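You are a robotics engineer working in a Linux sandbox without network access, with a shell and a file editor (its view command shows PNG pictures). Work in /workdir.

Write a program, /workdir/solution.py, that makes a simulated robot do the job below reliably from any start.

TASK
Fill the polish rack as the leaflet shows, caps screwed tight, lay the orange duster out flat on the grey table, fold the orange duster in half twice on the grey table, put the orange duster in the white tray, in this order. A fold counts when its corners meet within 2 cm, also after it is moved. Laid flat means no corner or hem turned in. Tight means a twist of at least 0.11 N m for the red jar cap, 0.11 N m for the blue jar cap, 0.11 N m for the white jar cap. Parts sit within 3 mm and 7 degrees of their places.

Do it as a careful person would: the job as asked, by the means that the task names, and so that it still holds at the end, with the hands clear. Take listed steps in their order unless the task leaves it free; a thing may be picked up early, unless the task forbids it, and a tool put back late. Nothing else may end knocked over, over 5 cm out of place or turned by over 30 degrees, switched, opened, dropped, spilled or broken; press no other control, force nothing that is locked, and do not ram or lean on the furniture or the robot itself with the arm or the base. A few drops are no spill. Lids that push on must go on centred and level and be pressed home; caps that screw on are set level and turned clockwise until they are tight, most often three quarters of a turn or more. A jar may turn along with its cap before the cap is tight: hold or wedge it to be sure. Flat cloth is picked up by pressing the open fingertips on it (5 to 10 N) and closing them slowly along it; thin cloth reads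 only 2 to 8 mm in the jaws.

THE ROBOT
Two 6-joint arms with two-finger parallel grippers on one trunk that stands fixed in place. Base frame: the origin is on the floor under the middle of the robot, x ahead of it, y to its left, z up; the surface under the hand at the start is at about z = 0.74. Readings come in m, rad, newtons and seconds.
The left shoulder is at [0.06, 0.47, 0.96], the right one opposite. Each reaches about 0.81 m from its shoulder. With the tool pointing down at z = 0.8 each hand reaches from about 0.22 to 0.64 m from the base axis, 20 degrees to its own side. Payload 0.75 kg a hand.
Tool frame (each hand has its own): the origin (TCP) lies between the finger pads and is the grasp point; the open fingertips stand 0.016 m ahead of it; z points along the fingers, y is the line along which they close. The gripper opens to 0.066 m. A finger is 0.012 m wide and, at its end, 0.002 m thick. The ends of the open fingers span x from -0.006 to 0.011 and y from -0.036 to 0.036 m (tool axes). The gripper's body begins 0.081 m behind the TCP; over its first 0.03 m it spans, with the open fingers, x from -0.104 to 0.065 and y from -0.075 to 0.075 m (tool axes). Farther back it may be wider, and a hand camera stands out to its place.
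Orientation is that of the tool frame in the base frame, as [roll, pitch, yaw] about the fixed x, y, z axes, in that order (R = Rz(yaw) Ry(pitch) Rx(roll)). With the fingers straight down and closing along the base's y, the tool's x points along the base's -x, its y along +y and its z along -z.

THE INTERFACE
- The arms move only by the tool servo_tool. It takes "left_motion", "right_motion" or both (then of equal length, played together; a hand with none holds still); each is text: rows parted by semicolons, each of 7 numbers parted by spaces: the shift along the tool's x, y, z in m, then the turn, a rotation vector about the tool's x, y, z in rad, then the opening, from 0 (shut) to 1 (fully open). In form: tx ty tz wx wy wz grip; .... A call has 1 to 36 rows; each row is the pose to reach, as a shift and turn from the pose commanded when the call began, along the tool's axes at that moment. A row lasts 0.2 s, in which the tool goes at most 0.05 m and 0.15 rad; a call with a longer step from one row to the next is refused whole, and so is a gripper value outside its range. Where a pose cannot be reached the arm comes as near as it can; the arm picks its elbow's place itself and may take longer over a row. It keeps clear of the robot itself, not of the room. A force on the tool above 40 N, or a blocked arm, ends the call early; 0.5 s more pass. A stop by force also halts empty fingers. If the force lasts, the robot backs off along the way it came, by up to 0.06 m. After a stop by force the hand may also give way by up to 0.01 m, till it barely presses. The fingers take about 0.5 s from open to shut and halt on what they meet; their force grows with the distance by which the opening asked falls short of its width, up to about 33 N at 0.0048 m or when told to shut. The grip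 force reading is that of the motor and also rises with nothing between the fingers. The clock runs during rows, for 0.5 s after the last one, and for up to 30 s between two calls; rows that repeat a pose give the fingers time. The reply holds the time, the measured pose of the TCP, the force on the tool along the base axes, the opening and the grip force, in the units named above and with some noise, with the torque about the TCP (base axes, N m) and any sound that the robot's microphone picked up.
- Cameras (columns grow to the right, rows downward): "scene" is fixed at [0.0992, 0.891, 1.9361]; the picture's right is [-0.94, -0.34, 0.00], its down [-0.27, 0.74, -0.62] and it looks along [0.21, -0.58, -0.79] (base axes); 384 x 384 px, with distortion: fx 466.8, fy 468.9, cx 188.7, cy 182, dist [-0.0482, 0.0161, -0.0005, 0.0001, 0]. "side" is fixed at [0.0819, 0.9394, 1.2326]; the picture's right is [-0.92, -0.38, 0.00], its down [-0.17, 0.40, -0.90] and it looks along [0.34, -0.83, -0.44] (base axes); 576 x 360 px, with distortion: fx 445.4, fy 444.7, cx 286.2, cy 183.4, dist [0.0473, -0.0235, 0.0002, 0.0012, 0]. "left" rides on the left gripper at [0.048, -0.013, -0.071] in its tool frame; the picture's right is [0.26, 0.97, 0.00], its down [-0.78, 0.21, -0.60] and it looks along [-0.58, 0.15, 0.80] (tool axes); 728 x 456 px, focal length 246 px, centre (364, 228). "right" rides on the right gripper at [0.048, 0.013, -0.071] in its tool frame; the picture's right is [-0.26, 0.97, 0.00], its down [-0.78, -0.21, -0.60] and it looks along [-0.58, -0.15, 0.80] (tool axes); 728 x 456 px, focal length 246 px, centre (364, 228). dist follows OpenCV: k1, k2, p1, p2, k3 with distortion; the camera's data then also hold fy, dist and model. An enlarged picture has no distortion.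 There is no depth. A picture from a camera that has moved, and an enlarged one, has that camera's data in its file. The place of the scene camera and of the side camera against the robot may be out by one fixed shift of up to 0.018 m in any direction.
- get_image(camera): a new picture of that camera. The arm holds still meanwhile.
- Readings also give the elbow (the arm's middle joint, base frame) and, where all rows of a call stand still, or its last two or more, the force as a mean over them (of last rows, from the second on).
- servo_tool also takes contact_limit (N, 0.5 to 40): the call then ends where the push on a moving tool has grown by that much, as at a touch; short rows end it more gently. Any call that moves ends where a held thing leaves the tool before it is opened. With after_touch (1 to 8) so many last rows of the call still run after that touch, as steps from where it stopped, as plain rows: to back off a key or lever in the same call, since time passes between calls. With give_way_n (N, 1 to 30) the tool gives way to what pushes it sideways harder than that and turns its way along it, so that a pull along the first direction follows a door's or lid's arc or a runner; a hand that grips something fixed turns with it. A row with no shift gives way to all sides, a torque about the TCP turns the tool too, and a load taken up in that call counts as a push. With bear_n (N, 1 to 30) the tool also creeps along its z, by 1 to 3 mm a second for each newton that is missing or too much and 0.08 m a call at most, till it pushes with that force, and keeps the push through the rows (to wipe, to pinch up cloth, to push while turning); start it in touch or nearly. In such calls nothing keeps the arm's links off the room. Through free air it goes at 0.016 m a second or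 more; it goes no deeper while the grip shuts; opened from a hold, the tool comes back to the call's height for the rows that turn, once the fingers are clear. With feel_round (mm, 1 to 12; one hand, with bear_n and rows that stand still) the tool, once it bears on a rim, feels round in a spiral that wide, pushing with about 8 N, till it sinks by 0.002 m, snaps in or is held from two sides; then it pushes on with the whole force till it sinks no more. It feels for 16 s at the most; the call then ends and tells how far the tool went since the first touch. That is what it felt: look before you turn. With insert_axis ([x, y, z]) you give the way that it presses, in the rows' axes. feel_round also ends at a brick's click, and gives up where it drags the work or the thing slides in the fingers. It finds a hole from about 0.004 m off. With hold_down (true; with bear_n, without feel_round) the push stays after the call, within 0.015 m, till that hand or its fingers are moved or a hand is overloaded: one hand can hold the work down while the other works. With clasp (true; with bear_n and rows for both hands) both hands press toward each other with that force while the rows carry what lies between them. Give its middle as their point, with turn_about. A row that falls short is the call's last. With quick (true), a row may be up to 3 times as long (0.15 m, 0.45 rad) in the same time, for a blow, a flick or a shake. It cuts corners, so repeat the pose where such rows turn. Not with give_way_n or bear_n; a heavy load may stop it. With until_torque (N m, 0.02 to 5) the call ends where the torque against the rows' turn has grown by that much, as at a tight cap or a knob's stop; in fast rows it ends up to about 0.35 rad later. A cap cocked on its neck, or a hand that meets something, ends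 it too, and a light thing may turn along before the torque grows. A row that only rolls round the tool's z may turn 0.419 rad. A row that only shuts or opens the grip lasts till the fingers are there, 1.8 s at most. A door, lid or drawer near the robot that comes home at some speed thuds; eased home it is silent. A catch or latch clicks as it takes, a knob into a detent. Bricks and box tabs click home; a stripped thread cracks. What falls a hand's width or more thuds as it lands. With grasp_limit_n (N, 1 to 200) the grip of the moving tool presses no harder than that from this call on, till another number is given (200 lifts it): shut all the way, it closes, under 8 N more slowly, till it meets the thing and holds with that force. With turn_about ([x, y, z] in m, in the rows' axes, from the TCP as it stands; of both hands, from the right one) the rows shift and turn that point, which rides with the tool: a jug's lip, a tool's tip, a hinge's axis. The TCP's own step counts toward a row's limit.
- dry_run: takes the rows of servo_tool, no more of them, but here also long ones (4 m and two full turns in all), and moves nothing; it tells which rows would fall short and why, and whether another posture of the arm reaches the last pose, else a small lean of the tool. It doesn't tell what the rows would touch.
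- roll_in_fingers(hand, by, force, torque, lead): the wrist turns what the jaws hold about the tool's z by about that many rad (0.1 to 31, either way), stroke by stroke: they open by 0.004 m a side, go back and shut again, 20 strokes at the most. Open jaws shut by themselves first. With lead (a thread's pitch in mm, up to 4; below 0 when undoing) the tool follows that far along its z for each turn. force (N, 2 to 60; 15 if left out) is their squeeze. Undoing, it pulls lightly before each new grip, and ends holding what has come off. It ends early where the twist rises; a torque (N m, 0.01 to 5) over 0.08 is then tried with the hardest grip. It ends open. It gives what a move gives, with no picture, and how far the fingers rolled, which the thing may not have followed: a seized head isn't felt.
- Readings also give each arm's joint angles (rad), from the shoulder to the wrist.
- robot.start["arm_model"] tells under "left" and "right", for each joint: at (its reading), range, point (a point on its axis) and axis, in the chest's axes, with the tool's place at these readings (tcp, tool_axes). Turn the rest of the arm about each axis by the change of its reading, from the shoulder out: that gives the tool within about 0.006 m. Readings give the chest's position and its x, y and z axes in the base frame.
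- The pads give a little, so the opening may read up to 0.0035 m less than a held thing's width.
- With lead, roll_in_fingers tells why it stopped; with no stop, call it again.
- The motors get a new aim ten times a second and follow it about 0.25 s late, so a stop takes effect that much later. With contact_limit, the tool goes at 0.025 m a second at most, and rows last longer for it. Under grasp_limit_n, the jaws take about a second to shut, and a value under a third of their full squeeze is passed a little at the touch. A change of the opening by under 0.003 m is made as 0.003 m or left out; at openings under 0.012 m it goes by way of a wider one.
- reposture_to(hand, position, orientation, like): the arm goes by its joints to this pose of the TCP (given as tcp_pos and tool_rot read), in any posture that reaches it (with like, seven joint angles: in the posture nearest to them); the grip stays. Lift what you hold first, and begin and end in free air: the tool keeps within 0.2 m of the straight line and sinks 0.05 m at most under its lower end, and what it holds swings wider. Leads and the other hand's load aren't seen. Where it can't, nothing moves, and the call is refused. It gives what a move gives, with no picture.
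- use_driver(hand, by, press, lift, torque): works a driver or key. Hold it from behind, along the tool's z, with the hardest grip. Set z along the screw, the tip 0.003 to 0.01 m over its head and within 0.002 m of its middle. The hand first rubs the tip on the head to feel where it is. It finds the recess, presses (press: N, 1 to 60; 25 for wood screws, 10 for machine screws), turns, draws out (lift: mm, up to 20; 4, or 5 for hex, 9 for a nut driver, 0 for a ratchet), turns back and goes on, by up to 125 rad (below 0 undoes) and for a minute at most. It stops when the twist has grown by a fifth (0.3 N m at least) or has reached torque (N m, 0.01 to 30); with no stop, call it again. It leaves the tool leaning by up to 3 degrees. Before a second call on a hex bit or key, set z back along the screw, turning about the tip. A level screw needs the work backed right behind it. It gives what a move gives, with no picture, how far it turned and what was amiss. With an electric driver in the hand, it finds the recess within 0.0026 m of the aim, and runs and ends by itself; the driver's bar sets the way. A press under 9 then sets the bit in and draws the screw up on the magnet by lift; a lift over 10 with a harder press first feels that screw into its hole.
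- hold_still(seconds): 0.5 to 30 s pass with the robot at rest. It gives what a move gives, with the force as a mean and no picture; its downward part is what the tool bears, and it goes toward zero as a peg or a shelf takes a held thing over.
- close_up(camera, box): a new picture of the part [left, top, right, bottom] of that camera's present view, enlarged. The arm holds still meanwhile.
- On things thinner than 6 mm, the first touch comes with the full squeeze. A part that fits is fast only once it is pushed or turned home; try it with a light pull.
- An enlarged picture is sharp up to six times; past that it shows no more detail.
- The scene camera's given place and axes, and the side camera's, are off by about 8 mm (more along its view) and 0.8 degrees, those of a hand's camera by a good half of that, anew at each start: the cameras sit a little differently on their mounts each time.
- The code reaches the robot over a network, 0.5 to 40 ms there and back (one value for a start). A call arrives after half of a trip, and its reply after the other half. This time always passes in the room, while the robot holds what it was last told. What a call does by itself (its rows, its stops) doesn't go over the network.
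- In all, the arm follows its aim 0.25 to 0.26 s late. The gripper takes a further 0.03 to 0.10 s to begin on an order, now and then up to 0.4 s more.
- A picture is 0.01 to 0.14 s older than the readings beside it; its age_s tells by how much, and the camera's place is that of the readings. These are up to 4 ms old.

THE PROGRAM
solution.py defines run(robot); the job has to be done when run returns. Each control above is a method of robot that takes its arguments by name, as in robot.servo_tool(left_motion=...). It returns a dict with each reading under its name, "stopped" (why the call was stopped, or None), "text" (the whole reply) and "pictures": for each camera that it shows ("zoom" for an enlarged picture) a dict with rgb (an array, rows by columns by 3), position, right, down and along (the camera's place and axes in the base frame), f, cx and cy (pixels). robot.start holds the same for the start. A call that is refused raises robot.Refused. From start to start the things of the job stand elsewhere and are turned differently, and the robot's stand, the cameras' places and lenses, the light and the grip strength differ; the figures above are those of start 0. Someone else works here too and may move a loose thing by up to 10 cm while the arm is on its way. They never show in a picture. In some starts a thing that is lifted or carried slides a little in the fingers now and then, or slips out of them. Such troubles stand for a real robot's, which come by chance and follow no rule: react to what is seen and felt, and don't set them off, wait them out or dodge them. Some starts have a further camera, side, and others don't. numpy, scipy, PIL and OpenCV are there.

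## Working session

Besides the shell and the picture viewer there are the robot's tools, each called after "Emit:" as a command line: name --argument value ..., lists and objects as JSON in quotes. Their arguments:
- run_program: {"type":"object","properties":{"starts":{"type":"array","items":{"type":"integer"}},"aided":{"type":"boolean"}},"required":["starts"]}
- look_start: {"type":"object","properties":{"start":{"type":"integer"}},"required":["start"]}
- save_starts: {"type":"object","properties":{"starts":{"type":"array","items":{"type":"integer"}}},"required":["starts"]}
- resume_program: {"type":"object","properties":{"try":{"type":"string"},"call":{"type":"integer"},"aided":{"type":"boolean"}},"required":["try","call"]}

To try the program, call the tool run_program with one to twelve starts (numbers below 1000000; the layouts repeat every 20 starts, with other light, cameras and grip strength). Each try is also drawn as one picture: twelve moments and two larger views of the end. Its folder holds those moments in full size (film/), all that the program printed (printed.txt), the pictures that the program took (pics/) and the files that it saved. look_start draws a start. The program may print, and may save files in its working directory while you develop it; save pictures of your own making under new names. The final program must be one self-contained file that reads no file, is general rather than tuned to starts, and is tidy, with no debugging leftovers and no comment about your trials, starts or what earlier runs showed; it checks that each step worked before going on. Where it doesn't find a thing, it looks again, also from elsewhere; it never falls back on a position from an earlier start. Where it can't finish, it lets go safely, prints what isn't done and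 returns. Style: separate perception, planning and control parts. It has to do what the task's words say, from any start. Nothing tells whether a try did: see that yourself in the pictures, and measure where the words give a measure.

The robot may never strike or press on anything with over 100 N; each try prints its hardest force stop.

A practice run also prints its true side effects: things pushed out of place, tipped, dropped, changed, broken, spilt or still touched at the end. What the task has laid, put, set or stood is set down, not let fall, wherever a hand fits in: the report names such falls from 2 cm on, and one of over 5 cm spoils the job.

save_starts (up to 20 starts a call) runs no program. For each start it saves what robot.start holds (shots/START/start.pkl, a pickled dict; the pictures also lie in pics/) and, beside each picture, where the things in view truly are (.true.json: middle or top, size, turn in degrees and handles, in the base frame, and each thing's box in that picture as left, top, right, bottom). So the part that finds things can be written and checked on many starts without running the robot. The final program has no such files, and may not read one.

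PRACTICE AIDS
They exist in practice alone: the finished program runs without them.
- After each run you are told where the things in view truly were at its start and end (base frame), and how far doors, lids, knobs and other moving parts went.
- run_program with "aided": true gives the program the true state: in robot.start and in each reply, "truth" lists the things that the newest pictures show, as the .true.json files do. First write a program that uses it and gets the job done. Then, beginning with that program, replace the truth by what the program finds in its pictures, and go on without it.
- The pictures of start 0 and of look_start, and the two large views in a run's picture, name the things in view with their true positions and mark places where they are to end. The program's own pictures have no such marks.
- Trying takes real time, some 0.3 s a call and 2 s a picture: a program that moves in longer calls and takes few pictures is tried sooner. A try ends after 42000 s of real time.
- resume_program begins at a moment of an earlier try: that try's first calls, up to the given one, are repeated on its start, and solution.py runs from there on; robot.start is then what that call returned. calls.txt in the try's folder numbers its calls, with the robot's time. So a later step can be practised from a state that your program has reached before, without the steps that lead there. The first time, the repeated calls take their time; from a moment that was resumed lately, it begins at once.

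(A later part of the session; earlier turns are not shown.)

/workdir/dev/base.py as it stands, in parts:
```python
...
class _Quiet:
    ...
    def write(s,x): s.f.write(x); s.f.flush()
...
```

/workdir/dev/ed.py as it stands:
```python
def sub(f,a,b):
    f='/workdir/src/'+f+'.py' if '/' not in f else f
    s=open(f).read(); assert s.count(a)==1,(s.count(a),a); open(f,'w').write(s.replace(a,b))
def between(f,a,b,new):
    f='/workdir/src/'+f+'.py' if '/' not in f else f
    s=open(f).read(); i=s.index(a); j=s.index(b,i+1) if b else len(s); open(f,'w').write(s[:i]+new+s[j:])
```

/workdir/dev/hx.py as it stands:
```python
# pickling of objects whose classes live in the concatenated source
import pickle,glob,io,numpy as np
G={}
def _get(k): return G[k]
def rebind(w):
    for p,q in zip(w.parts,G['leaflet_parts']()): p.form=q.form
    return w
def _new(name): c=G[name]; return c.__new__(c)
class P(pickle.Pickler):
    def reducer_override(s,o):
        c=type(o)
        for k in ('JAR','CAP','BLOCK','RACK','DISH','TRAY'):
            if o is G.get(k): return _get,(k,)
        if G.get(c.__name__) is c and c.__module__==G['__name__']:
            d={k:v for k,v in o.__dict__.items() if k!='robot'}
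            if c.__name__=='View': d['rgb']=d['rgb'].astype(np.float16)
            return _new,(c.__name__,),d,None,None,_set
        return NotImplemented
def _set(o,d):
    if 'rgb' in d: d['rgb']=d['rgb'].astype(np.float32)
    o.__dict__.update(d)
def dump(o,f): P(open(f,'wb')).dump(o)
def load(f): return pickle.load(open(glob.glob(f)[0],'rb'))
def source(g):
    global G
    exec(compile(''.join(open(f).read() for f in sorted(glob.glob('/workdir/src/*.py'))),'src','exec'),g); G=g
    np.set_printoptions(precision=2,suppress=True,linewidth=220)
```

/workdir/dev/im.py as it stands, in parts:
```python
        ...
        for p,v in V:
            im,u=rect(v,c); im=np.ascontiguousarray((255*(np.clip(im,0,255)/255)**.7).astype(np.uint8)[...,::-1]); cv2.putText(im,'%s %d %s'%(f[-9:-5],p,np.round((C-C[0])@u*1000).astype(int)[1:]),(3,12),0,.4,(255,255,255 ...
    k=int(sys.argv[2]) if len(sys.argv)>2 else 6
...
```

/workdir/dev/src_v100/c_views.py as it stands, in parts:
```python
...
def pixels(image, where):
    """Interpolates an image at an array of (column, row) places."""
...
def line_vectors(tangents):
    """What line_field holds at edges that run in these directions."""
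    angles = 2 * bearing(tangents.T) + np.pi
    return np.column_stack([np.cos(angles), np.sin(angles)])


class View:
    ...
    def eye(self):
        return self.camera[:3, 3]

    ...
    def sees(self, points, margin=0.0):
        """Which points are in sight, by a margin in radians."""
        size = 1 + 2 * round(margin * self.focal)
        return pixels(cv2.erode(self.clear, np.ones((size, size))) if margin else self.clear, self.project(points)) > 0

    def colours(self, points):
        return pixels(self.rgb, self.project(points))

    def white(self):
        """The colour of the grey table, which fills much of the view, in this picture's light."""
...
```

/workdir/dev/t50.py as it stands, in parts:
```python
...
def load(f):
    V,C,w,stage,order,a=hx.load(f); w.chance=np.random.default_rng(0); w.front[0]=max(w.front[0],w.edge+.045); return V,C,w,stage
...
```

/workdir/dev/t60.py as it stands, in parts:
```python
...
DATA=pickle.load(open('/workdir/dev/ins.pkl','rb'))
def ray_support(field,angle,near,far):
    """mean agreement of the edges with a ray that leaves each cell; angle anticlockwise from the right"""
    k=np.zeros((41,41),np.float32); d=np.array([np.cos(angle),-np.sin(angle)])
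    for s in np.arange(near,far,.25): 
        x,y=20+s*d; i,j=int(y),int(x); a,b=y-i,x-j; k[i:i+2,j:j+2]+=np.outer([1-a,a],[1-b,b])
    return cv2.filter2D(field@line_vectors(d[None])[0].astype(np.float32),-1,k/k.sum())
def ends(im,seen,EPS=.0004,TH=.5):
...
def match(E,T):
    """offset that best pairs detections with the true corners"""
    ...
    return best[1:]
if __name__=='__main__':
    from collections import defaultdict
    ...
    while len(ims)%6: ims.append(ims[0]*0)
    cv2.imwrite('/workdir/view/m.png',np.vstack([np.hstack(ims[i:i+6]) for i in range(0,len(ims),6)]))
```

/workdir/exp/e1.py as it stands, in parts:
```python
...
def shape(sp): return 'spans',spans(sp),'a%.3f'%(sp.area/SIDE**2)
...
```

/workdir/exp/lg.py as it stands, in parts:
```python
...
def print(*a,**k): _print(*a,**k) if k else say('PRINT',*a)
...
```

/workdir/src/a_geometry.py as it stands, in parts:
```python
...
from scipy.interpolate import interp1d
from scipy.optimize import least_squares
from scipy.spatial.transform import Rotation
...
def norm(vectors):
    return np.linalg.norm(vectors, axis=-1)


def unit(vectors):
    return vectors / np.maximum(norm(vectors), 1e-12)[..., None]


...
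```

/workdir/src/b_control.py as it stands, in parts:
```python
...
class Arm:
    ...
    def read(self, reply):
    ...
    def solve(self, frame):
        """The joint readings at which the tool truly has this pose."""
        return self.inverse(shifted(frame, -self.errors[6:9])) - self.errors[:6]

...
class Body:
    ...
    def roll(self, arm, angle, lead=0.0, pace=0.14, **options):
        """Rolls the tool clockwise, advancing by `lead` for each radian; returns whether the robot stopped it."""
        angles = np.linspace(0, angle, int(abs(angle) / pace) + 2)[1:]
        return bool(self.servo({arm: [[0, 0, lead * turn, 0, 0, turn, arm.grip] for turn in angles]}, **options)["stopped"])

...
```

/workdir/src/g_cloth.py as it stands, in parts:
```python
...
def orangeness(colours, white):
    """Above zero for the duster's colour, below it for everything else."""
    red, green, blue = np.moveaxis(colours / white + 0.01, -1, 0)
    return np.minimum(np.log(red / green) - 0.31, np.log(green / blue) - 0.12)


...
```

```bash
cd /workdir && sed -n 24,33p runs/114_start562/out.txt | cut -c1-220; echo; sed -n 173,180p runs/114_start567/out.txt | cut -c1-220; echo; grep -n -B4 -A3 "^\[587 " runs/114_start579/out.txt | cut -c1-220; python dev/t52.py 114 | tail -45 | cut -c1-200
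```

```text
[234 570s/1035] FAIL f1 skip f2
[243 589s/1051] survey ('spread', 'a0.50')
[248 603s/1091] pinch [7.7]
[258 627s/1130] survey ('spread', 'a0.50')
[264 647s/1180] pinch [8.4, 3.7]
[266 656s/1214]   call servo_tool {} stopped in row 16 (left hand): the force on the tool passed its limit at 40 N (the readings are from after the stop); the commanded pose is now the measured one []
[266 656s/1214] PRINT Trying again, as a move with the duster was cut short.
[275 674s/1239] survey ('spread', 'a0.44')
[283 690s/1262] pinch [2.6, 4.4]
[294 720s/1314] survey ('spread', 'a0.91')

[1244 3141s/5694] survey ('spread', 'a0.48')
[1250 3158s/5723] pinch [8.4]
[1258 3177s/5754] survey ('spread', 'a0.39')
[1264 3189s/5773] pinch [2.4, 4.9]
[1266 3198s/5798]   call servo_tool {} stopped in row 12 (right hand): the force on the tool passed its limit at 40 N (the readings are from after the stop); the commanded pose is now the measured one []
[1266 3198s/5798] PRINT Trying again, as a move with the duster was cut short.
[1274 3213s/5822] survey ('spread', 'a0.50')
[1281 3238s/5872] pinch [3.0, 2.7]

77-[566 1318s/2436] survey ('spread', 'a0.51')
78-[571 1330s/2471] pinch [7.8]
79-[579 1349s/2515] survey ('spread', 'a0.44')
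80-[585 1363s/2549] pinch [3.0, 5.9]
81:[587 1371s/2583]   call servo_tool {} stopped in row 9 (right hand): the force on the tool passed its limit at 40 N (the readings are from after the stop); the commanded pose is now the measured one []
82:[587 1371s/2583] PRINT Trying again, as a move with the duster was cut short.
83-[595 1385s/2609] survey ('spread', 'a0.38')
84-[601 1399s/2634] pinch [3.0, 2.6]
85-[614 1432s/2696] survey ('spread', 'a0.97', [270, 228, 271, 264, 377, 352])
572 684 0.1 0 0 -1 46 sh 4 n261 [4.4, 7.8] L 10  6  3 R 9  3  5 | 6  8 -10 / 10  7 -1 M 20 | 7 11 -7 / 5  0 -9 M 20 done
572 918 0 0.3 0 2 46 sh -9 n268 [3.9, 6.2] L 8 -9  9 R 12 -20 19 skip f2
572 1042 0 0.3 0.1 2 38 sh -5 n266 [4.8, 5.1] L 3 -1 18 R 8 -1  4 skip f2
572 1111 0 0.3 0 -1 38 sh-12 n268 [4.8, 3.9] L 6 -4 19 R 12 -3  3 skip f2
572 1189 0.1 0 0 2 46 sh -7 n267 [5.1, 4.6] L 7 -2 14 R 9 -1  9 skip f2
574 180 0 0.12 0.1 2 38 sh 4 n270 [3.5, 3.8] L 13 -1  4 R 14 -2  4 skip f2
574 522 0 0 0 2 38 sh 1 n262 [5.1, 7.0] L 20 -7 -3 R -9 -14  5 skip f2
574 594 0 0.3 0 2 38 sh -6 n265 [5.4, 4.5] L 25 17 18 R 11 -1  1 skip f2
574 664 0 0.12 0.1 2 38 sh 3 n268 [4.5, 2.6] L 12 -12  4 R-25 -13  7 skip f2
574 775 0 0.12 0.1 -1 46 sh 5 n268 [4.8, 5.1] L 5  3  7 R 9  4  1 first fold is 
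574 885 0.1 0 0.1 -1 38 sh 0 n269 [6.4, 4.2] L 16 23  1 R 8  6  5 skip f2
574 1079 0 0 0 2 38 sh -1 n266 [4.5, 3.8] L 10  2  4 R 23 -21  6 skip f2
574 1164 0.1 0 0.1 -1 38 sh 3 n264 [5.4, 5.1] L 4  3 10 R 7  3 10 skip f2
574 1245 0 0.3 0 2 38 sh 6 n271 [5.4, 5.1] L -9 19 10 R 21 17  0 skip f2
575 121 0.1 0 0.1 -1 46 sh -1 n266 [4.1, 4.1] L 7  4  3 R 12  3  6 skip f2
575 372 0 0.3 0 2 46 sh -2 n269 [4.1, 4.1] L 7 -1 10 R 27 -14  0 skip f2
575 458 0 0.3 0 -1 46 sh -4 n265 [3.9, 4.1] L 4 -2 11 R 10 -3  2 skip f2
575 576 0 0.3 0.1 2 46 sh 1 n261 [4.4, 4.1] L 7 22 13 R 16  9  0 skip f2
575 694 0.1 0 0.1 -1 46 sh 0 n264 [3.9, 4.6] L 6  5  4 R 13  6  0 skip f2
575 944 0 0.3 0.1 2 46 sh 3 n269 [3.9, 4.1] L 4  3  5 R 26 -6 10 first fold is 
575 1013 0 0.3 0 -1 38 sh 2 n265 [4.1, 6.0] L 6  7  5 R 11  1  1 skip f2
575 1139 0 0.3 0 -1 46 sh -2 n266 [3.9, 5.3] L 8  2  5 R 15  0  1 skip f2
577 158 0 0.12 0.1 -1 46 sh 6 n265 [4.0, 5.6] L 14  3  4 R 8  3  6 skip f2
577 227 0 0 0 -1 46 sh 1 n258 [4.0, 4.0] L 21 10 12 R 8 -2  5 skip f2
577 376 0.1 0.12 0.1 2 38 sh 3 n269 [6.6, 4.0] L -8 13  4 R 9 12 12 skip f2
577 442 0 0.3 0.1 -1 38 sh 3 n267 [4.0, 5.0] L 6  1  5 R 9  8 13 skip f2
577 524 0 0 0 -1 46 sh -1 n270 [5.0, 5.6] L 6 -3  4 R 13 -1  0 skip f2
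577 635 0 0.3 0 2 38 sh 1 n271 [4.6, 5.0] L-10 12  2 R 11 11  2 first fold is 
577 712 0.1 0.3 0 2 46 sh 1 n269 [5.6, 6.3] L 9  2  4 R 4  1 17 skip f2
577 850 0 0.3 0 2 38 sh -1 n269 [5.0, 4.6] L 8 -6 -2 R -4 -5  8 skip f2
577 955 0.1 0.12 0.1 2 38 sh 2 n267 [8.3, 4.0] L 6  2  3 R 21 -11  7 skip f2
577 1024 0.1 0.12 0 2 38 sh -5 n266 [4.0, 6.3] L 7  1  3 R 11 -2  2 skip f2
577 1154 0 0.3 0 2 46 sh 0 n269 [4.0, 4.0] L 5  0  5 R 8  0 10 skip f2
577 1205 0 0.3 0 2 46 sh -4 n258 [5.9, 5.0] L -8  5 14 R 5  8 14 skip f2
577 1282 0.1 0 0.1 -1 46 sh 7 n269 [4.0, 4.0] L 7  6  6 R 11  4  3 | 6  9 -6 / 7  8  0 M 17 | 6 10 -6 / 2  3 -10 M 21 done
579 192 0.1 0 0 2 38 sh 1 n266 [5.6, 4.4] L 16 -1 -1 R 5 -2  5 skip f2
579 382 0 0 0 -1 38 sh -6 n271 [4.1, 4.8] L 7  1  4 R 10 -1  4 skip f2
579 453 0 0.12 0 2 38 sh -3 n260 [3.7, 4.4] L 12  2 15 R 8 -1  3 skip f2
579 541 0 0.12 0.1 -1 46 sh -9 n265 [4.8, 4.1] L 9 -1 10 R 29 -17  5 skip f2
579 634 0 0.12 0 2 38 sh -3 n269 [4.4, 4.8] L 18 23  7 R 8  6  1 skip f2
579 873 0.1 0.3 0.1 -1 46 sh -6 n263 [4.1, 4.1] L 12  4 -1 R 12  4  4 skip f2
579 960 0 0 0 -1 46 sh -4 n270 [5.6, 5.6] L 9 -1  3 R 10  0  2 skip f2
579 1015 0.1 0 0 2 38 sh 2 n267 [4.1, 7.0] L 13  1  3 R 0  5 13 skip f2
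579 1166 0.1 0.12 0 2 46 sh 5 n267 [5.9, 4.1] L 17  3  1 R 4  4 16 skip f2
579 1249 0.1 0.12 0 -1 46 sh -3 n267 [4.4, 4.4] L 9  5  4 R 9  3  4 | 4 14 -5 / 9 10  4 M 20 | 4 15 -4 / 6  5  1 M 20 done
```

```bash
cd /workdir && cat > dev/t61.py <<'E'
"""spread measured against true spread"""
import sys; sys.argv=sys.argv[:1]+sys.argv[1:]
src=open('/workdir/dev/t60.py').read().split("if __name__")[0]; exec(src)
from collections import defaultdict
def show(items,cols=6,n=18):
    ims=[]
    for d,E,off,txt in items[:n]:
        im=np.ascontiguousarray((255*np.clip(d['im'].astype(float)*.7,0,1)**.7).astype(np.uint8)[...,::-1])
        for t in d['true']+(0 if off is None else off): cv2.circle(im,tuple(t.astype(int)),2,(255,0,0),-1)
        for e in E: cv2.circle(im,tuple(e[:2].astype(int)),6,(0,255,0)); cv2.putText(im,'%d'%(e[2]*100),tuple(e[:2].astype(int)+[8,4]),0,.35,(0,0,0))
        cv2.putText(im,'%s %d %s'%(d['name'],d['phi'],txt),(3,12),0,.4,(255,255,255)); ims.append(im)
    while len(ims)%cols: ims.append(ims[0]*0)
    cv2.imwrite('/workdir/view/m.png',np.vstack([np.hstack(ims[i:i+cols]) for i in range(0,len(ims),cols)]))
if __name__=='__main__':
    stats=defaultdict(list); items=[]; sel=sys.argv[1].split(',')
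    for d in DATA:
        E0=ends(d['im'],d['seen'],TH=.4); off,dist=match(E0,d['true']); E=E0[E0[:,2]>float(sys.argv[2])]
        e=(np.ptp(E[:,0])-np.ptp(d['true'][:,0]))/4 if len(E) else -99
        stats[d['stage'],d['phi']].append([e,*(off/4 if off is not None else (0,0))])
        if d['stage']==sel[0] and str(d['phi']) in sel[1:] and abs(e)>2: items.append((d,E,off,'%.0f'%e))
    for k in sorted(stats):
        s=np.array(stats[k])
        if len(s)>2: print(k,len(s),np.percentile(s[:,0],[5,25,50,75,95]).round(1),(abs(s[:,0])<2).mean().round(2),s[:,1:].mean(0).round(1),s[:,1:].std(0).round(1))
    print(len(items)); show(items)
E
python dev/t61.py shove,20,110 0.62
```

```text
('shove', -20) 15 [-3.6  0.3  2.1  3.4  7. ] 0.4 [4.4 1.5] [1.5 1.5]
('shove', 20) 44 [-2.7  0.2  1.2  2.4 22.4] 0.64 [2.7 2. ] [2.1 1.3]
('shove', 50) 35 [-5.6 -0.6  0.2  0.5  1.3] 0.86 [-0.2  2. ] [2.3 0.9]
('shove', 70) 9 [-1.7  0.2  0.3  1.2  1.6] 0.89 [1.2 1.4] [1.7 0.9]
('shove', 110) 44 [-3.7 -0.2  0.3  1.1  5.3] 0.73 [3.4 0.8] [1.5 0.8]
('tow', -20) 23 [-9.7  0.2  1.9  3.1 12. ] 0.48 [4.2 1.1] [0.9 2.4]
('tow', 20) 27 [-0.6  0.3  1.3  1.9  2.6] 0.78 [1.5 2.4] [1.9 1.2]
('tow', 50) 16 [-5.5 -0.1  0.2  1.   3.6] 0.81 [1.5 2. ] [2.6 1.8]
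('tow', 110) 27 [-11.   -3.4   0.1   1.8   6.6] 0.48 [4.5 0.1] [2.1 1.3]
('tow', 140) 9 [-18.4 -16.  -12.7   0.    0.3] 0.33 [ 4.2 -0.7] [0.7 1.3]
28
```

View /workdir/view/m.png

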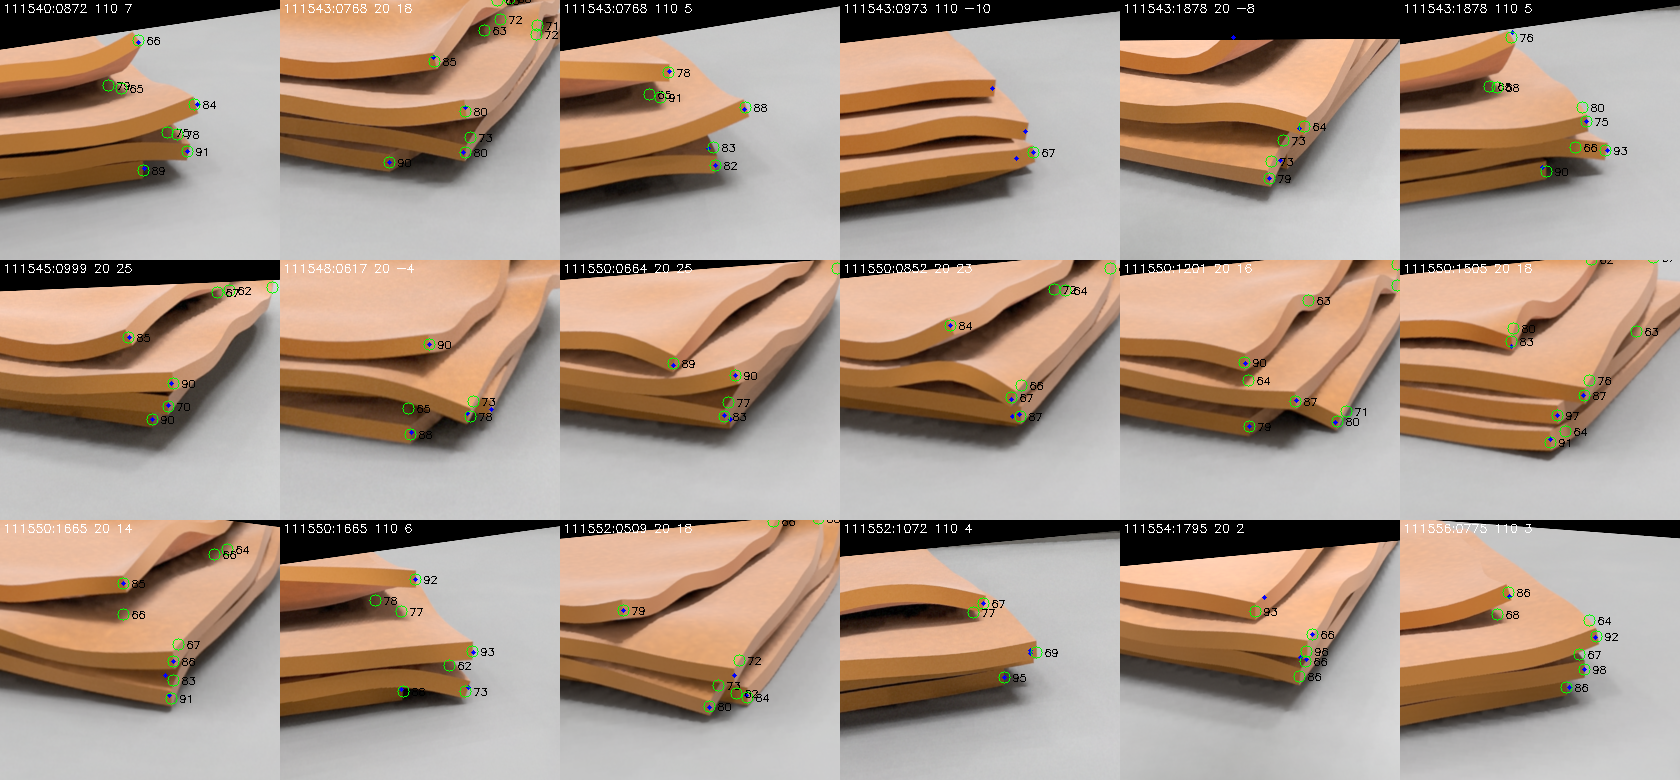

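```bash
cd /workdir && cat > dev/t62.py <<'E'
"""features of candidates"""
import sys
exec(open('/workdir/dev/t61.py').read().split("if __name__")[0])
def cands(im,seen,TH=.35):
    im=im.astype(np.float32)
    shades=np.log(cv2.GaussianBlur(im,(0,0),.8)+.05); sl=(cv2.Sobel(shades,-1,1,0)+1j*cv2.Sobel(shades,-1,0,1))/8
    power=(abs(sl)**2).mean(2); lines=(sl**2).mean(2)/(.5*power+.5*cv2.dilate(power,np.ones((3,3)))+.0001); field=np.dstack([lines.real,lines.imag]).astype(np.float32)
    orange=(orangeness(im,1.)>0)&(im[...,0]>.2)
    best=np.zeros(seen.shape); A=np.zeros(seen.shape); B=np.zeros(seen.shape); V=A.copy(); HH=A.copy()
    H={a:np.minimum(ray_support(field,np.radians(a),3,9),ray_support(field,np.radians(a),9,17)) for a in range(140,236,10)}
    for a in range(60,131,10):
        v=np.minimum(ray_support(field,np.radians(a),2.5,6),ray_support(field,np.radians(a),6,10)); bs=[b for b in H if 70<=b-a<=120]; hs=np.array([H[b] for b in bs]); h=hs.max(0)
        mid=np.radians(a+48); inside=np.roll(orange,(round(7*np.sin(mid)),-round(7*np.cos(mid))),(0,1))
        s=np.minimum(v,h+.1)*inside*(1-.25*((a-92)/40)**2); m=s>best; A[m]=a; B[m]=np.array(bs)[hs.argmax(0)][m]; V[m]=v[m]; HH[m]=h[m]; best=np.maximum(best,s)
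    best*=cv2.erode(seen.astype(np.uint8),np.ones((21,21)))
    ys,xs=np.nonzero((best==cv2.dilate(best,np.ones((11,11))))&(best>TH)); out=[]; F=[]
    grad=np.sqrt(power).astype(np.float32)
    for y,x in zip(ys,xs):
        a,b=np.radians([A[y,x],B[y,x]]); up=np.array([np.cos(a),-np.sin(a)]); p=np.array([x,y])+.5
        def patch(img,us,vs,b): return pixels(img,p+np.array(us)[:,None,None]*[np.cos(b),-np.sin(b)]+np.array(vs)[None,:,None]*up)
        def sup(us,vs,b,d): return patch(field,us,vs,b)@line_vectors(np.array([d]))[0]
        b=max(b+np.radians([-8,-4,0,4,8]),key=lambda b:sup(range(3,24),[0],b,[np.cos(b),-np.sin(b)]).mean()); al=[np.cos(b),-np.sin(b)]
        inner=patch(shades,range(4,22),range(4,12),b); col=inner.mean((0,1))
        top=sup(range(3,22),range(12,20),b,al).mean(0); lng=sup(range(18,36),range(-4,5),b,al).max(1).mean()
        below=patch(shades,range(2,16),range(-6,-2),b).mean((0,1)); right=patch(shades,range(-6,-2),range(3,12),b).mean((0,1)); above=patch(shades,range(4,20),range(19,23),b).mean((0,1))
        end=sup([-1,0,1],range(3,14),b,up).max(0); cont=sup(range(-12,-3),[0],b,al).mean(); contv=sup([0],range(-10,-3),b,up).mean(); beyond=sup([-1,0,1],range(20,28),b,up).max(0).mean()
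        F.append([best[y,x],V[y,x],HH[y,x],end.mean(),col[0],col[0]-col[2],col[0]-col[1],np.log(patch(grad,range(4,22),range(4,12),b).mean()),np.log(inner.std((0,1)).mean()),top.max(),lng,
                  np.tanh((col-below).mean()*3),np.tanh((col-right).mean()*3),np.tanh((col-above).mean()*3),(col-right)[0]-(col-right)[2],(col-above)[0]-(col-above)[2],b-np.pi,(b-np.pi)**2,(a-1.6)**2,(b-a-np.pi/2)**2,cont,contv,beyond,
                  np.log(patch(grad,range(3,16),[0],b).mean()/patch(grad,range(3,16),[-3,3],b).mean()),np.log(patch(grad,[0],range(3,12),b).mean()/patch(grad,[-3,3],range(3,12),b).mean()),max(0,-.7-col[0])])
        out.append([*(np.array([x,y])+8*up),best[y,x]])
    return np.array(out).reshape(-1,3),np.array(F).reshape(len(out),-1)
NAMES='best v h end red r-b r-g grad std top long below right above satR satA b b2 a2 ba2 cont contv beyond sharpH sharpV dark'.split()
if __name__=='__main__':
    R=[]
    for k,d in enumerate(DATA):
        E,F=cands(d['im'],d['seen']); G=E[E[:,2]>.5]
        off,dist=match(G,d['true']) if len(G) else (None,None)
        if off is not None:
            m=dist.min(1)<1; off=(G[dist.argmin(1)][m,:2]-d['true'][m]).mean(0)
        R.append((E,F,off))
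    pickle.dump(R,open('/workdir/dev/cand.pkl','wb'))
E
time python dev/t62.py; cat > dev/t63.py <<'E'
exec(open('/workdir/dev/t62.py').read().split("if __name__")[0])
from scipy.optimize import minimize
R=pickle.load(open('/workdir/dev/cand.pkl','rb')); Xs=[];Ys=[];Gs=[]
for k,(d,(E,F,off)) in enumerate(zip(DATA,R)):
    if off is None or d['phi']==140: continue
    rel=E[:,None,:2]-(d['true']+off); pos=np.zeros(len(E),bool); dist=np.linalg.norm(rel/[7,8],axis=2)
    for j in range(4):
        if dist[:,j].min()<1: pos[dist[:,j].argmin()]=1
    near=((abs(rel[...,0])<10)&(rel[...,1]>-26)&(rel[...,1]<12)).any(1)
    for i in range(len(E)):
        if pos[i] or not near[i]: Xs.append(F[i]); Ys.append(pos[i]); Gs.append(k)
Xs,Ys,Gs=map(np.array,(Xs,Ys,Gs)); print(len(Ys),Ys.sum())
def fit(idx,l=1e-3):
    X=Xs[:,idx]; m,s=X.mean(0),X.std(0); Xn=np.c_[(X-m)/s,np.ones(len(X))]; w=np.zeros(Xn.shape[1])
    for _ in range(25): p=1/(1+np.exp(-Xn@w)); w-=np.linalg.solve((Xn.T*(p*(1-p)))@Xn+l*len(X)*.1*np.eye(len(w)),Xn.T@(p-Ys)+l*len(X)*.1*w)
    z=Xn@w; return np.mean(np.logaddexp(0,np.where(Ys,-z,z))),z,w[:-1]/s,w[-1]-w[:-1]@(m/s)
if __name__=='__main__':
    idx=[]
    for _ in range(12):
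        j=min((j for j in range(Xs.shape[1]) if j not in idx),key=lambda j:fit(idx+[j])[0]); idx.append(j); L,z,w,w0=fit(idx); print(NAMES[j],round(L,3),'missed',(z[Ys]<0).sum(),'false',(z[~Ys]>0).sum(),np.round(w,1),round(w0,1))
    for j,n in enumerate(NAMES): print(n,np.percentile(Xs[Ys,j],[2,10,50,90,98]).round(2),np.percentile(Xs[~Ys&(Xs[:,0]>.55),j],[10,50,90]).round(2))
E
python dev/t63.py
```

```text
Traceback (most recent call last):
  File "/workdir/dev/t62.py", line 3, in <module>
    exec(open('/workdir/dev/t61.py').read().split("if __name__")[0])
    ~~~~^^^^^^^^^^^^^^^^^^^^^^^^^^^^^^^^^^^^^^^^^^^^^^^^^^^^^^^^^^^^
  File "<string>", line 3
    src=open('/workdir/dev/t60.py').read().split("
                                                 ^
SyntaxError: unterminated string literal (detected at line 3)

real	0m0.037s
user	0m0.029s
sys	0m0.004s
Traceback (most recent call last):
  File "/workdir/dev/t63.py", line 1, in <module>
    exec(open('/workdir/dev/t62.py').read().split("if __name__")[0])
    ~~~~^^^^^^^^^^^^^^^^^^^^^^^^^^^^^^^^^^^^^^^^^^^^^^^^^^^^^^^^^^^^
  File "<string>", line 3
    exec(open('/workdir/dev/t61.py').read().split("
                                                  ^
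SyntaxError: unterminated string literal (detected at line 3)
```

```bash
cd /workdir && sed -i 's/split("if __name__")/split("\\nif __name__")/' dev/t61.py dev/t62.py dev/t63.py && time python dev/t62.py && python dev/t63.py
```

```text
3312 901
best 0.228 missed 161 false 137 [14.3] -9.7
satA 0.18 missed 125 false 94 [14.9  3.3] -10.9
satR 0.158 missed 112 false 80 [12.9  3.1  2.4] -10.6
below 0.142 missed 90 false 68 [13.2  2.2  3.1  1.3] -11.0
b 0.135 missed 86 false 62 [12.5  2.2  3.2  1.1 -2.1] -10.3
end 0.13 missed 83 false 62 [ 9.8  2.2  2.9  1.1 -2.   3.5] -11.0
r-b 0.123 missed 81 false 62 [ 8.2  1.4  2.5  1.1 -2.   4.6  2.7] -13.4
b2 0.119 missed 75 false 61 [ 8.2  1.5  2.5  1.1 -3.1  4.4  2.8  4.6] -13.9
long 0.115 missed 67 false 60 [ 6.6  1.6  2.7  1.1 -3.   5.2  2.1  5.2  3.3] -15.4
r-g 0.111 missed 74 false 54 [  6.6   1.5   2.5   0.8  -3.1   5.3   6.5   5.1   3.6 -17. ] -12.1
a2 0.108 missed 71 false 51 [  5.    1.4   2.8   0.8  -3.3   6.    5.4   5.    4.  -14.8  -5. ] -11.5
above 0.106 missed 69 false 55 [  5.1   1.1   2.8   0.9  -3.3   6.3   5.7   5.    4.  -16.8  -5.2  -0.6] -11.3
best [0.46 0.62 0.82 0.94 0.98] [0.56 0.65 0.83]
v [0.51 0.68 0.87 0.96 0.98] [0.6  0.73 0.88]
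h [0.42 0.56 0.79 0.92 0.96] [0.52 0.68 0.87]
end [0.46 0.75 0.91 0.98 0.99] [0.47 0.73 0.89]
red [-0.81 -0.55 -0.24  0.01  0.15] [-1.19 -0.54  0.17]
r-b [0.86 1.11 1.36 1.51 1.62] [0.65 0.95 1.38]
r-g [0.43 0.49 0.53 0.6  0.65] [0.36 0.49 0.56]
grad [-5.85 -5.53 -4.98 -3.64 -2.4 ] [-4.83 -3.38 -2.26]
std [-5.51 -5.06 -4.44 -2.6  -1.36] [-4.17 -2.59 -1.35]
top [0.02 0.27 0.83 0.92 0.99] [0.05 0.51 0.83]
long [0.61 0.74 0.89 0.94 0.98] [0.53 0.87 0.93]
below [-1.   -0.97  0.41  0.99  1.  ] [-1.   -0.82  0.94]
right [-1.   -0.99 -0.76  0.42  0.94] [-1.   -0.81  0.51]
above [-0.99 -0.98 -0.91  0.72  0.98] [-0.99 -0.59  0.75]
satR [-0.11  0.16  0.81  1.37  1.48] [-0.04  0.16  0.88]
satA [-0.17  0.03  0.5   1.01  1.19] [-0.48 -0.03  0.4 ]
b [-0.52 -0.35  0.    0.42  0.7 ] [-0.17  0.24  0.59]
b2 [0.   0.   0.03 0.21 0.49] [0.   0.08 0.35]
a2 [0.   0.   0.   0.1  0.24] [0.   0.04 0.31]
ba2 [0.   0.   0.03 0.12 0.27] [0.   0.12 0.35]
cont [-0.57 -0.32 -0.    0.55  0.81] [-0.29  0.03  0.53]
contv [-0.8  -0.66 -0.1   0.29  0.63] [-0.51 -0.03  0.48]
beyond [-0.56 -0.31 -0.    0.41  0.8 ] [-0.16  0.05  0.52]
sharpH [-0.02  0.59  1.37  2.29  2.58] [0.06 0.78 1.61]
sharpV [0.36 0.8  1.7  2.53 2.81] [0.13 0.65 1.62]
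dark [0.   0.   0.   0.   0.11] [0.   0.   0.49]/workdir/dev/t62.py:27: RuntimeWarning: divide by zero encountered in log
  F.append([best[y,x],V[y,x],HH[y,x],end.mean(),col[0],col[0]-col[2],col[0]-col[1],np.log(patch(grad,range(4,22),range(4,12),b).mean()),np.log(inner.std((0,1)).mean()),top.max(),lng,
/workdir/dev/t62.py:29: RuntimeWarning: invalid value encountered in scalar divide
  np.log(patch(grad,range(3,16),[0],b).mean()/patch(grad,range(3,16),[-3,3],b).mean()),np.log(patch(grad,[0],range(3,12),b).mean()/patch(grad,[-3,3],range(3,12),b).mean()),max(0,-.7-col[0])])
/workdir/dev/t62.py:29: RuntimeWarning: divide by zero encountered in log
  np.log(patch(grad,range(3,16),[0],b).mean()/patch(grad,range(3,16),[-3,3],b).mean()),np.log(patch(grad,[0],range(3,12),b).mean()/patch(grad,[-3,3],range(3,12),b).mean()),max(0,-.7-col[0])])

real	0m59.512s
user	0m56.735s
sys	0m1.258s
numpy/_core/_methods.py:190: RuntimeWarning: invalid value encountered in subtract
  x = asanyarray(arr - arrmean)
/workdir/dev/t63.py:14: RuntimeWarning: invalid value encountered in subtract
  X=Xs[:,idx]; m,s=X.mean(0),X.std(0); Xn=np.c_[(X-m)/s,np.ones(len(X))]; w=np.zeros(Xn.shape[1])
/workdir/dev/t63.py:16: RuntimeWarning: invalid value encountered in logaddexp
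  z=Xn@w; return np.mean(np.logaddexp(0,np.where(Ys,-z,z))),z,w[:-1]/s,w[-1]-w[:-1]@(m/s)
```

```bash
cd /workdir && sed -i 's/^Xs,Ys,Gs=map(np.array,(Xs,Ys,Gs));/Xs,Ys,Gs=map(np.array,(Xs,Ys,Gs)); Xs=np.nan_to_num(Xs,neginf=-7,posinf=3);/' dev/t63.py && python dev/t63.py 2>&1 | head -13
cat > dev/t64.py <<'E'
exec(open('/workdir/dev/t63.py').read().split("\nif __name__")[0])
idx=[NAMES.index(n) for n in sys.argv[3].split(',')]; L,z,w,w0=fit(idx); print(L,w,w0)
stats=defaultdict(list); items=[]; sel=sys.argv[1].split(',')
for d,(E,F,off) in zip(DATA,R):
    p=1/(1+np.exp(-(np.nan_to_num(F,neginf=-7,posinf=3)[:,idx]@w+w0))); E=np.c_[E[:,:2],p][p>float(sys.argv[2])]
    e=(np.ptp(E[:,0])-np.ptp(d['true'][:,0]))/4 if len(E) else -99
    stats[d['stage'],d['phi']].append(e)
    if d['stage']==sel[0] and str(d['phi']) in sel[1:] and abs(e-.7)>2: items.append((d,E,off,'%.0f'%e))
for k in sorted(stats):
    s=np.array(stats[k])
    if len(s)>2: print(k,len(s),np.percentile(s,[5,25,50,75,95]).round(1),(abs(s-.7)<2).mean().round(2))
print(len(items)); show(items)
E
python dev/t64.py shove,20,50,70,110,-20 .4 best,grad,satA,satR,below,end,b
```

```text
3312 901
best 0.228 missed 161 false 137 [14.3] -9.7
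satA 0.18 missed 125 false 94 [14.9  3.3] -10.9
satR 0.158 missed 112 false 80 [12.9  3.1  2.4] -10.6
below 0.142 missed 90 false 68 [13.2  2.2  3.1  1.3] -11.0
b 0.135 missed 86 false 62 [12.5  2.2  3.2  1.1 -2.1] -10.3
end 0.13 missed 83 false 62 [ 9.8  2.2  2.9  1.1 -2.   3.5] -11.0
r-b 0.123 missed 81 false 62 [ 8.2  1.4  2.5  1.1 -2.   4.6  2.7] -13.4
b2 0.119 missed 75 false 61 [ 8.2  1.5  2.5  1.1 -3.1  4.4  2.8  4.6] -13.9
long 0.115 missed 67 false 60 [ 6.6  1.6  2.7  1.1 -3.   5.2  2.1  5.2  3.3] -15.4
r-g 0.111 missed 74 false 54 [  6.6   1.5   2.5   0.8  -3.1   5.3   6.5   5.1   3.6 -17. ] -12.1
a2 0.108 missed 71 false 51 [  5.    1.4   2.8   0.8  -3.3   6.    5.4   5.    4.  -14.8  -5. ] -11.5
sharpV 0.105 missed 62 false 44 [  4.3   0.8   2.6   0.8  -3.3   4.2   5.5   5.3   4.5 -15.2  -6.    1.1] -11.0
3312 901
0.12903466223383392 [ 9.94 -0.29  1.92  2.86  0.96  2.97 -2.04] -11.803269148293175
('shove', -20) 15 [-10.9  -0.5  -0.    0.7   4.7] 0.73
('shove', 20) 44 [-1.   0.2  1.3  2.2 23.6] 0.8
('shove', 50) 35 [-11.5  -2.8  -0.1   0.3   0.9] 0.69
('shove', 70) 9 [-1.9 -0.   0.3  1.2  1.6] 0.89
('shove', 110) 44 [-1.1 -0.4  0.1  0.5  1.7] 0.93
('tow', -20) 23 [-10.5  -0.6   0.2   0.9   5. ] 0.74
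('tow', 20) 27 [-0.6  0.3  1.3  1.9  2.2] 0.96
('tow', 50) 16 [-13.9  -1.9   0.1   1.    3.6] 0.69
('tow', 110) 27 [-5.5 -1.3  0.   0.4  1.8] 0.7
('tow', 140) 9 [-18.9 -16.   -2.5   0.    0.3] 0.44
28
```

View /workdir/view/m.png

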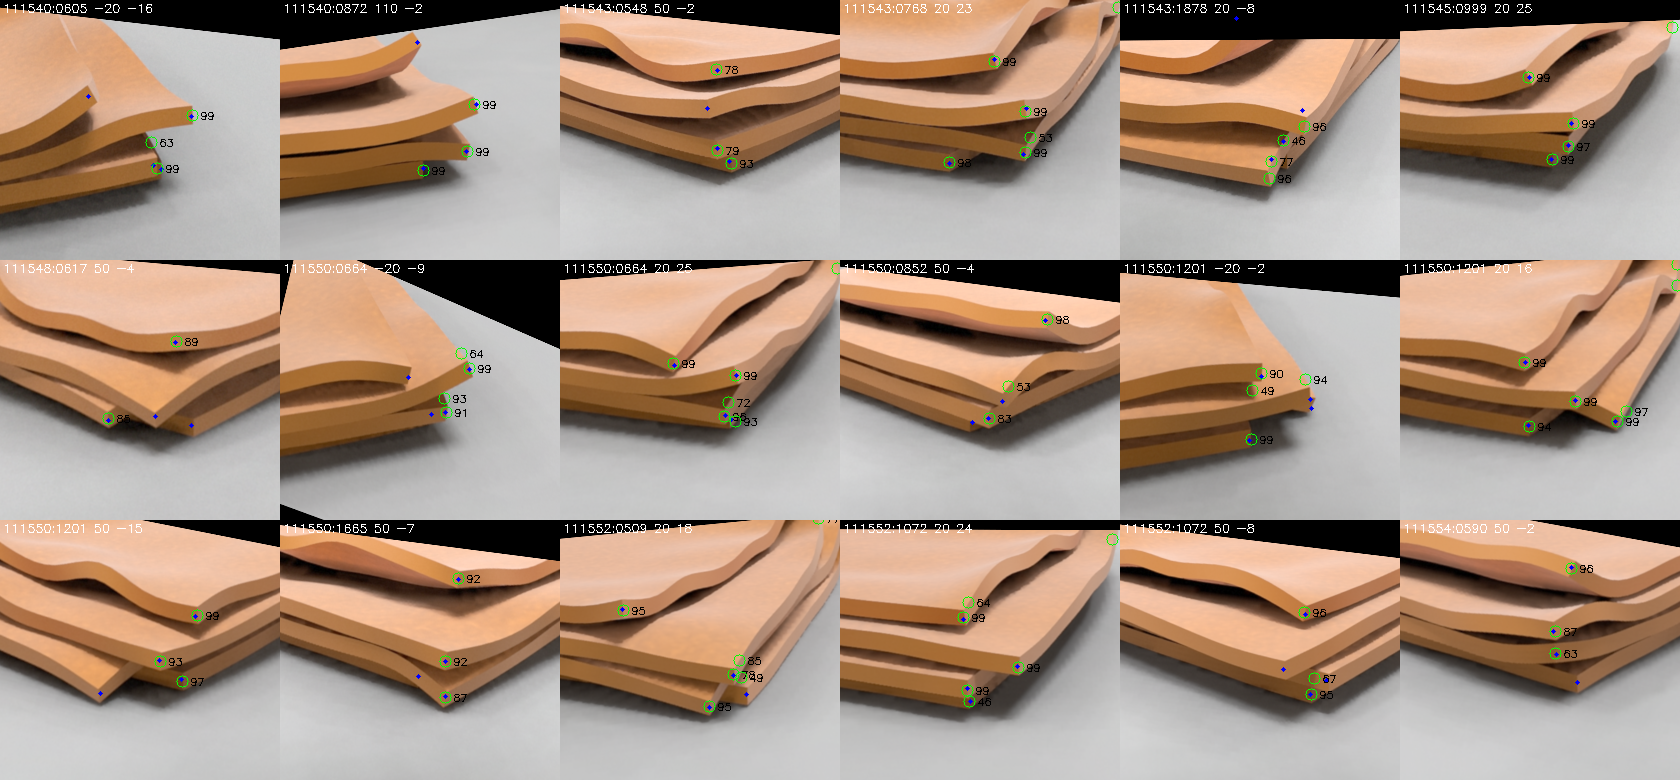

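```bash
cd /workdir && cat > src/g_corners.py <<'E'
def edge_support(field, angle, *stretches):
    """How well an edge runs from each pixel at an angle, anticlockwise from the right, in the weakest of some stretches."""
    way, supports = np.array([np.cos(angle), -np.sin(angle)]), []
    agreement = field @ line_vectors(way[None])[0].astype(np.float32)
    for near, far in stretches:
        line = 20 + np.linspace(near, far, 24)[:, None] * way
        columns, rows = np.maximum(1 - np.abs(line.T[..., None] - np.arange(41)), 0)
        supports.append(cv2.filter2D(agreement, -1, rows.T @ columns / len(line)))
    return np.min(supports, axis=0)


def band_ends(colours, seen):
    """The right ends of hems in a picture of 0.25 mm pixels, and how likely each is to be real.

    A hem shows as a band, more strongly coloured than the cloth's faces, whose lower edge meets its end at an angle.
    """
    shades = np.log(cv2.GaussianBlur(colours, (0, 0), 0.8) + 0.05)
    slopes = cv2.Sobel(shades, -1, 1, 0) + 1j * cv2.Sobel(shades, -1, 0, 1)
    power = (np.abs(slopes) ** 2).mean(axis=2)
    lines = 2 * (slopes ** 2).mean(axis=2) / (power + cv2.dilate(power, np.ones((3, 3))) + 0.013)
    field = np.dstack([lines.real, lines.imag]).astype(np.float32)
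    ends = {a: edge_support(field, np.radians(a), (2.5, 6), (6, 10), (8, 13)) - ((a - 92) / 90) ** 2 for a in range(60, 131, 10)}
    lower = {b: edge_support(field, np.radians(b), (3, 9), (9, 17)) + 0.1 for b in range(140, 231, 10)}
    angles = [(a, b) for a in ends for b in lower if 70 <= b - a <= 120]
    fits = np.array([0.8 * np.minimum(ends[a], lower[b]) + 0.1 * (ends[a] + lower[b]) for a, b in angles])
    fit = fits.max(axis=0) * cv2.erode(seen.astype(np.uint8), np.ones((21, 21)), borderValue=0)
    found = []
    for row, column in zip(*np.nonzero((fit == cv2.dilate(fit, np.ones((9, 9)))) & (fit > 0.35))):
        a, b = np.radians(angles[fits[:, row, column].argmax()])
        axes = np.array([[np.cos(b), -np.sin(b)], [np.cos(a), -np.sin(a)]])
        band, above, below, beyond = (pixels(shades, np.mgrid[u:u + length, v:v + height].T @ axes + [column + 0.5, row + 0.5]).mean(axis=(0, 1))
                                      for u, length, v, height in ((4, 18, 4, 8), (4, 16, 19, 4), (2, 14, -6, 4), (-6, 4, 3, 9)))
        red_to_blue = np.array([1, 0, -1])
        F = [fit[row, column], band @ red_to_blue, (band - above) @ red_to_blue, (band - beyond) @ red_to_blue, np.tanh((band - below).sum()), b - np.pi, band[0]]
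        if orangeness(np.exp(band) - 0.05, 1) > 0:
            found.append([*([column, row] + 8 * axes[1]), *F])
    return np.reshape(found, (-1, 9))
E
cat > dev/t62.py <<'E'
exec(open('/workdir/dev/t61.py').read().split("\nif __name__")[0])
NAMES='fit sat above beyond below b red'.split()
if __name__=='__main__':
    R=[]
    for k,d in enumerate(DATA):
        A=band_ends(d['im'].astype(np.float32),d['seen']); E,F=A[:,:3],A[:,2:]; G=E[E[:,2]+.3*F[:,2]+.3*F[:,3]>.75]
        off,dist=match(G,d['true']) if len(G) else (None,None)
        if off is not None:
            m=dist.min(1)<1; off=(G[dist.argmin(1)][m,:2]-d['true'][m]).mean(0)
        R.append((E,F,off))
    pickle.dump(R,open('/workdir/dev/cand.pkl','wb'))
E
sed -i "s/range(12)/range(len(NAMES))/; s/d\['phi'\]==140/d['phi'] not in(20,110,-20,70)/" dev/t63.py
time python dev/t62.py; python dev/t63.py; python dev/t64.py shove,20,110 .4 fit,sat,above,beyond,below,b
```

```text
2185 692
fit 0.254 missed 127 false 110 [14.] -9.6
beyond 0.149 missed 53 false 56 [12.   5.2] -11.4
sat 0.101 missed 34 false 40 [9.1 4.2 7.5] -17.8
below 0.087 missed 31 false 33 [10.   5.1  6.8  1.6] -18.1
above 0.083 missed 33 false 29 [10.4  5.   5.2  1.3  2. ] -16.7
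b 0.082 missed 31 false 31 [10.3  5.   5.2  1.3  2.  -0.4] -16.6
red 0.082 missed 32 false 29 [10.4  5.   5.3  1.2  1.9 -0.4  0.2] -16.6
fit [0.48 0.63 0.84 0.94 0.98] [0.56 0.65 0.82]
sat [1.03 1.21 1.39 1.53 1.63] [0.6  0.89 1.28]
above [-0.17  0.03  0.55  1.04  1.23] [-0.52 -0.05  0.32]
beyond [0.32 0.56 0.96 1.4  1.49] [-0.06  0.19  0.84]
below [-0.99 -0.97  0.16  0.97  1.  ] [-1.   -0.84  0.79]
b [-0.35 -0.17  0.17  0.52  0.7 ] [-0.17  0.17  0.52]
red [-0.76 -0.53 -0.25 -0.01  0.07] [-1.32 -0.7   0.23]
2185 692
0.08242065532878935 [10.31  5.17  2.02  5.03  1.27 -0.39] -16.595940548684123
('shove', -20) 15 [-1.1 -0.3 -0.   0.4  1. ] 0.93
('shove', 20) 44 [-1.  -0.1  0.4  0.8  1.8] 0.93
('shove', 50) 35 [-21.  -11.5  -3.9  -0.8   0.4] 0.31
('shove', 70) 9 [-1.9 -0.1  0.   0.3  1.7] 0.89
('shove', 110) 44 [-0.7 -0.3  0.   0.4  0.9] 0.98
('tow', -20) 23 [-8.9 -0.6 -0.   0.3  1.2] 0.87
('tow', 20) 27 [-0.6  0.3  0.5  1.3  2.5] 0.96
('tow', 50) 16 [-23.3 -17.3 -14.7 -12.8  -5.3] 0.0
('tow', 110) 27 [-5.6 -1.2 -0.1  0.2  0.8] 0.7
('tow', 140) 9 [-67.1 -18.5  -2.5  -0.1   0.2] 0.44
4
real	1m0.663s
user	0m58.358s
sys	0m1.194s
```

```bash
cd /workdir && python - <<'E'
exec(open('dev/ed.py').read())
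between('src/g_corners.py',"        red_to_blue = np","    return np.reshape(found, (-1, 9))","""        evidence = 10 * fit[row, column] + (12 * band - 2 * above - 5 * beyond) @ [1, 0, -1] + 1.3 * np.tanh((band - below).sum()) - 16.5
        if evidence > -3 and orangeness(np.exp(band) - 0.05, 1) > 0:
            found.append([*([column, row] + 8 * axes[1]), 1 / (1 + np.exp(-evidence))])
""")
s=open('src/g_corners.py').read()
s=s[:s.index("    return np.reshape(found")]+'''    found = np.reshape(found, (-1, 3))
    return found[:, :2], found[:, 2]


def hem_ends(view, corner, outward):
    """The lines of sight to the ends of the hems that face the camera at a corner of the folded duster, and their likelihoods."""
    across = unit(np.cross(Z, view.eye - corner))
    axes = 0.00025 * np.array([across * np.sign(across @ outward), -Z])
    origin = corner - [160, 160] @ axes
    points = origin + np.mgrid[:280, :280].T @ axes
    places, likelihoods = band_ends((view.colours(points) / view.white()).astype(np.float32), view.sees(points))
    return origin + places @ axes - view.eye, likelihoods


def layer_corners(views, corner, outward):
    """The corners of the folded duster's layers that two side views agree on, and the widest that either view sees them spread."""
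    (rays_a, likely_a), (rays_b, likely_b) = sights = [hem_ends(view, corner, outward) for view in views]
    eye_a, eye_b = (view.eye for view in views)
    if not len(rays_a) * len(rays_b):
        return np.zeros((0, 3)), np.inf
    crossing = np.cross(rays_a[:, None], rays_b)[..., 2:]
    on_a = eye_a + rays_a[:, None] * np.cross(eye_b - eye_a, rays_b)[:, 2:] / crossing
    on_b = eye_b + rays_b * np.cross(eye_b - eye_a, rays_a)[:, None, 2:] / crossing
    best = 0.0, np.zeros((0, 3))
    for offset in np.arange(-0.005, 0.0051, 0.0005):
        merits = np.sqrt(np.outer(likely_a, likely_b)) / (1 + (((on_a - on_b)[..., 2] - offset) / 0.0015) ** 4)
        pairs = sorted(zip(*linear_sum_assignment(merits, maximize=True)), key=lambda pair: -merits[pair])[:4]
        total = sum(merits[pair] for pair in pairs) - (offset / 0.008) ** 2
        if total > best[0]:
            best = total, np.reshape([on_a[pair] for pair in pairs if merits[pair] > 0.2], (-1, 3))
    sure = [rays[likely > 0.6] for rays, likely in sights]
    return best[1], max(norm((rays[:, None] - rays)[..., :2]).max(initial=0) for rays in sure)
'''
open('src/g_corners.py','w').write(s)
sub('src/a_geometry.py','import least_squares','import least_squares, linear_sum_assignment')
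E
cat > dev/t65.py <<'E'
import sys,glob,pickle,os; sys.path.insert(0,'/workdir/dev')
import hx; hx.source(globals())
np.set_printoptions(precision=1,suppress=True,linewidth=200)
CF='/workdir/dev/ends.pkl'; CACHE=pickle.load(open(CF,'rb')) if os.path.exists(CF) and 'new' not in sys.argv else {}
_he=hem_ends
def hem_ends(v,c,o):
    k=tuple(v.eye.round(6))
    if k not in CACHE: CACHE[k]=_he(v,c,o)
    return CACHE[k]
def width(P): return 1000*norm((P[:,None]-P)[...,:2]).max(initial=0)
def items(pat='11[0-9]*'):
    for f in sorted(glob.glob('/workdir/runs/%s/v/*.ins'%pat)):
        V,C,c,t,stage=hx.load(f)
        if C is not None: yield f[14:17]+f[23:26]+':'+f[-9:-5],dict(V),C,c,t,stage
if __name__=='__main__':
    rows=[]
    for name,V,C,c,t,stage in items():
        if 20 in V and 110 in V:
            P,w=layer_corners([V[20],V[110]],c,t+np.cross(Z,t)); rows.append((stage,len(P),width(C),width(P),w*1000,name))
    pickle.dump(CACHE,open(CF,'wb'))
    for st in('shove','tow'):
        for n in range(5):
            r=[x for x in rows if x[0]==st and x[1]==n]
            if r: print(st,n,len(r),' '.join('%.0f:%+.1f%s'%(x[2],max(x[3:5])-x[2],'(%s)'%x[5] if abs(max(x[3:5])-x[2])>2 else '') for x in sorted(r,key=lambda x:x[2])))
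E
python dev/t65.py new
```

```text
shove 3 21 14:-0.2 16:+0.0 16:-0.3 17:+0.2 17:+0.0 17:-0.0 17:-0.1 17:+0.7 18:+0.8 18:+1.4 18:+0.4 19:-1.7 21:-0.4 21:-0.2 21:+0.8 22:-0.9 23:-0.8 25:+0.7 25:-0.8 26:-2.6(111543:1878) 32:-2.7(111552:0509)
shove 4 23 13:-0.7 14:-0.1 16:+0.2 16:-0.1 17:+0.7 17:+1.0 17:+0.2 17:+0.9 17:+0.7 17:-0.5 18:-0.6 18:+0.0 19:+1.0 20:-0.8 21:-0.0 22:-1.0 22:-0.3 23:+0.1 23:+0.2 24:+1.3 25:+0.7 28:-1.0 29:-0.0
tow 2 6 20:-0.1 20:-0.0 21:-0.3 21:-0.0 21:-0.8 26:-5.6(111543:0584)
tow 3 12 16:+0.5 18:-0.6 19:-0.3 19:+0.7 19:-0.0 20:-0.5 20:+0.8 20:-0.3 23:-1.2 25:+2.3(111543:0803) 30:-3.7(111543:1010) 30:+0.3
tow 4 9 16:+0.4 17:+1.0 19:+0.3 21:+0.9 21:-0.1 24:+2.0(111545:0627) 25:-0.8 27:+1.3 29:-0.8
```

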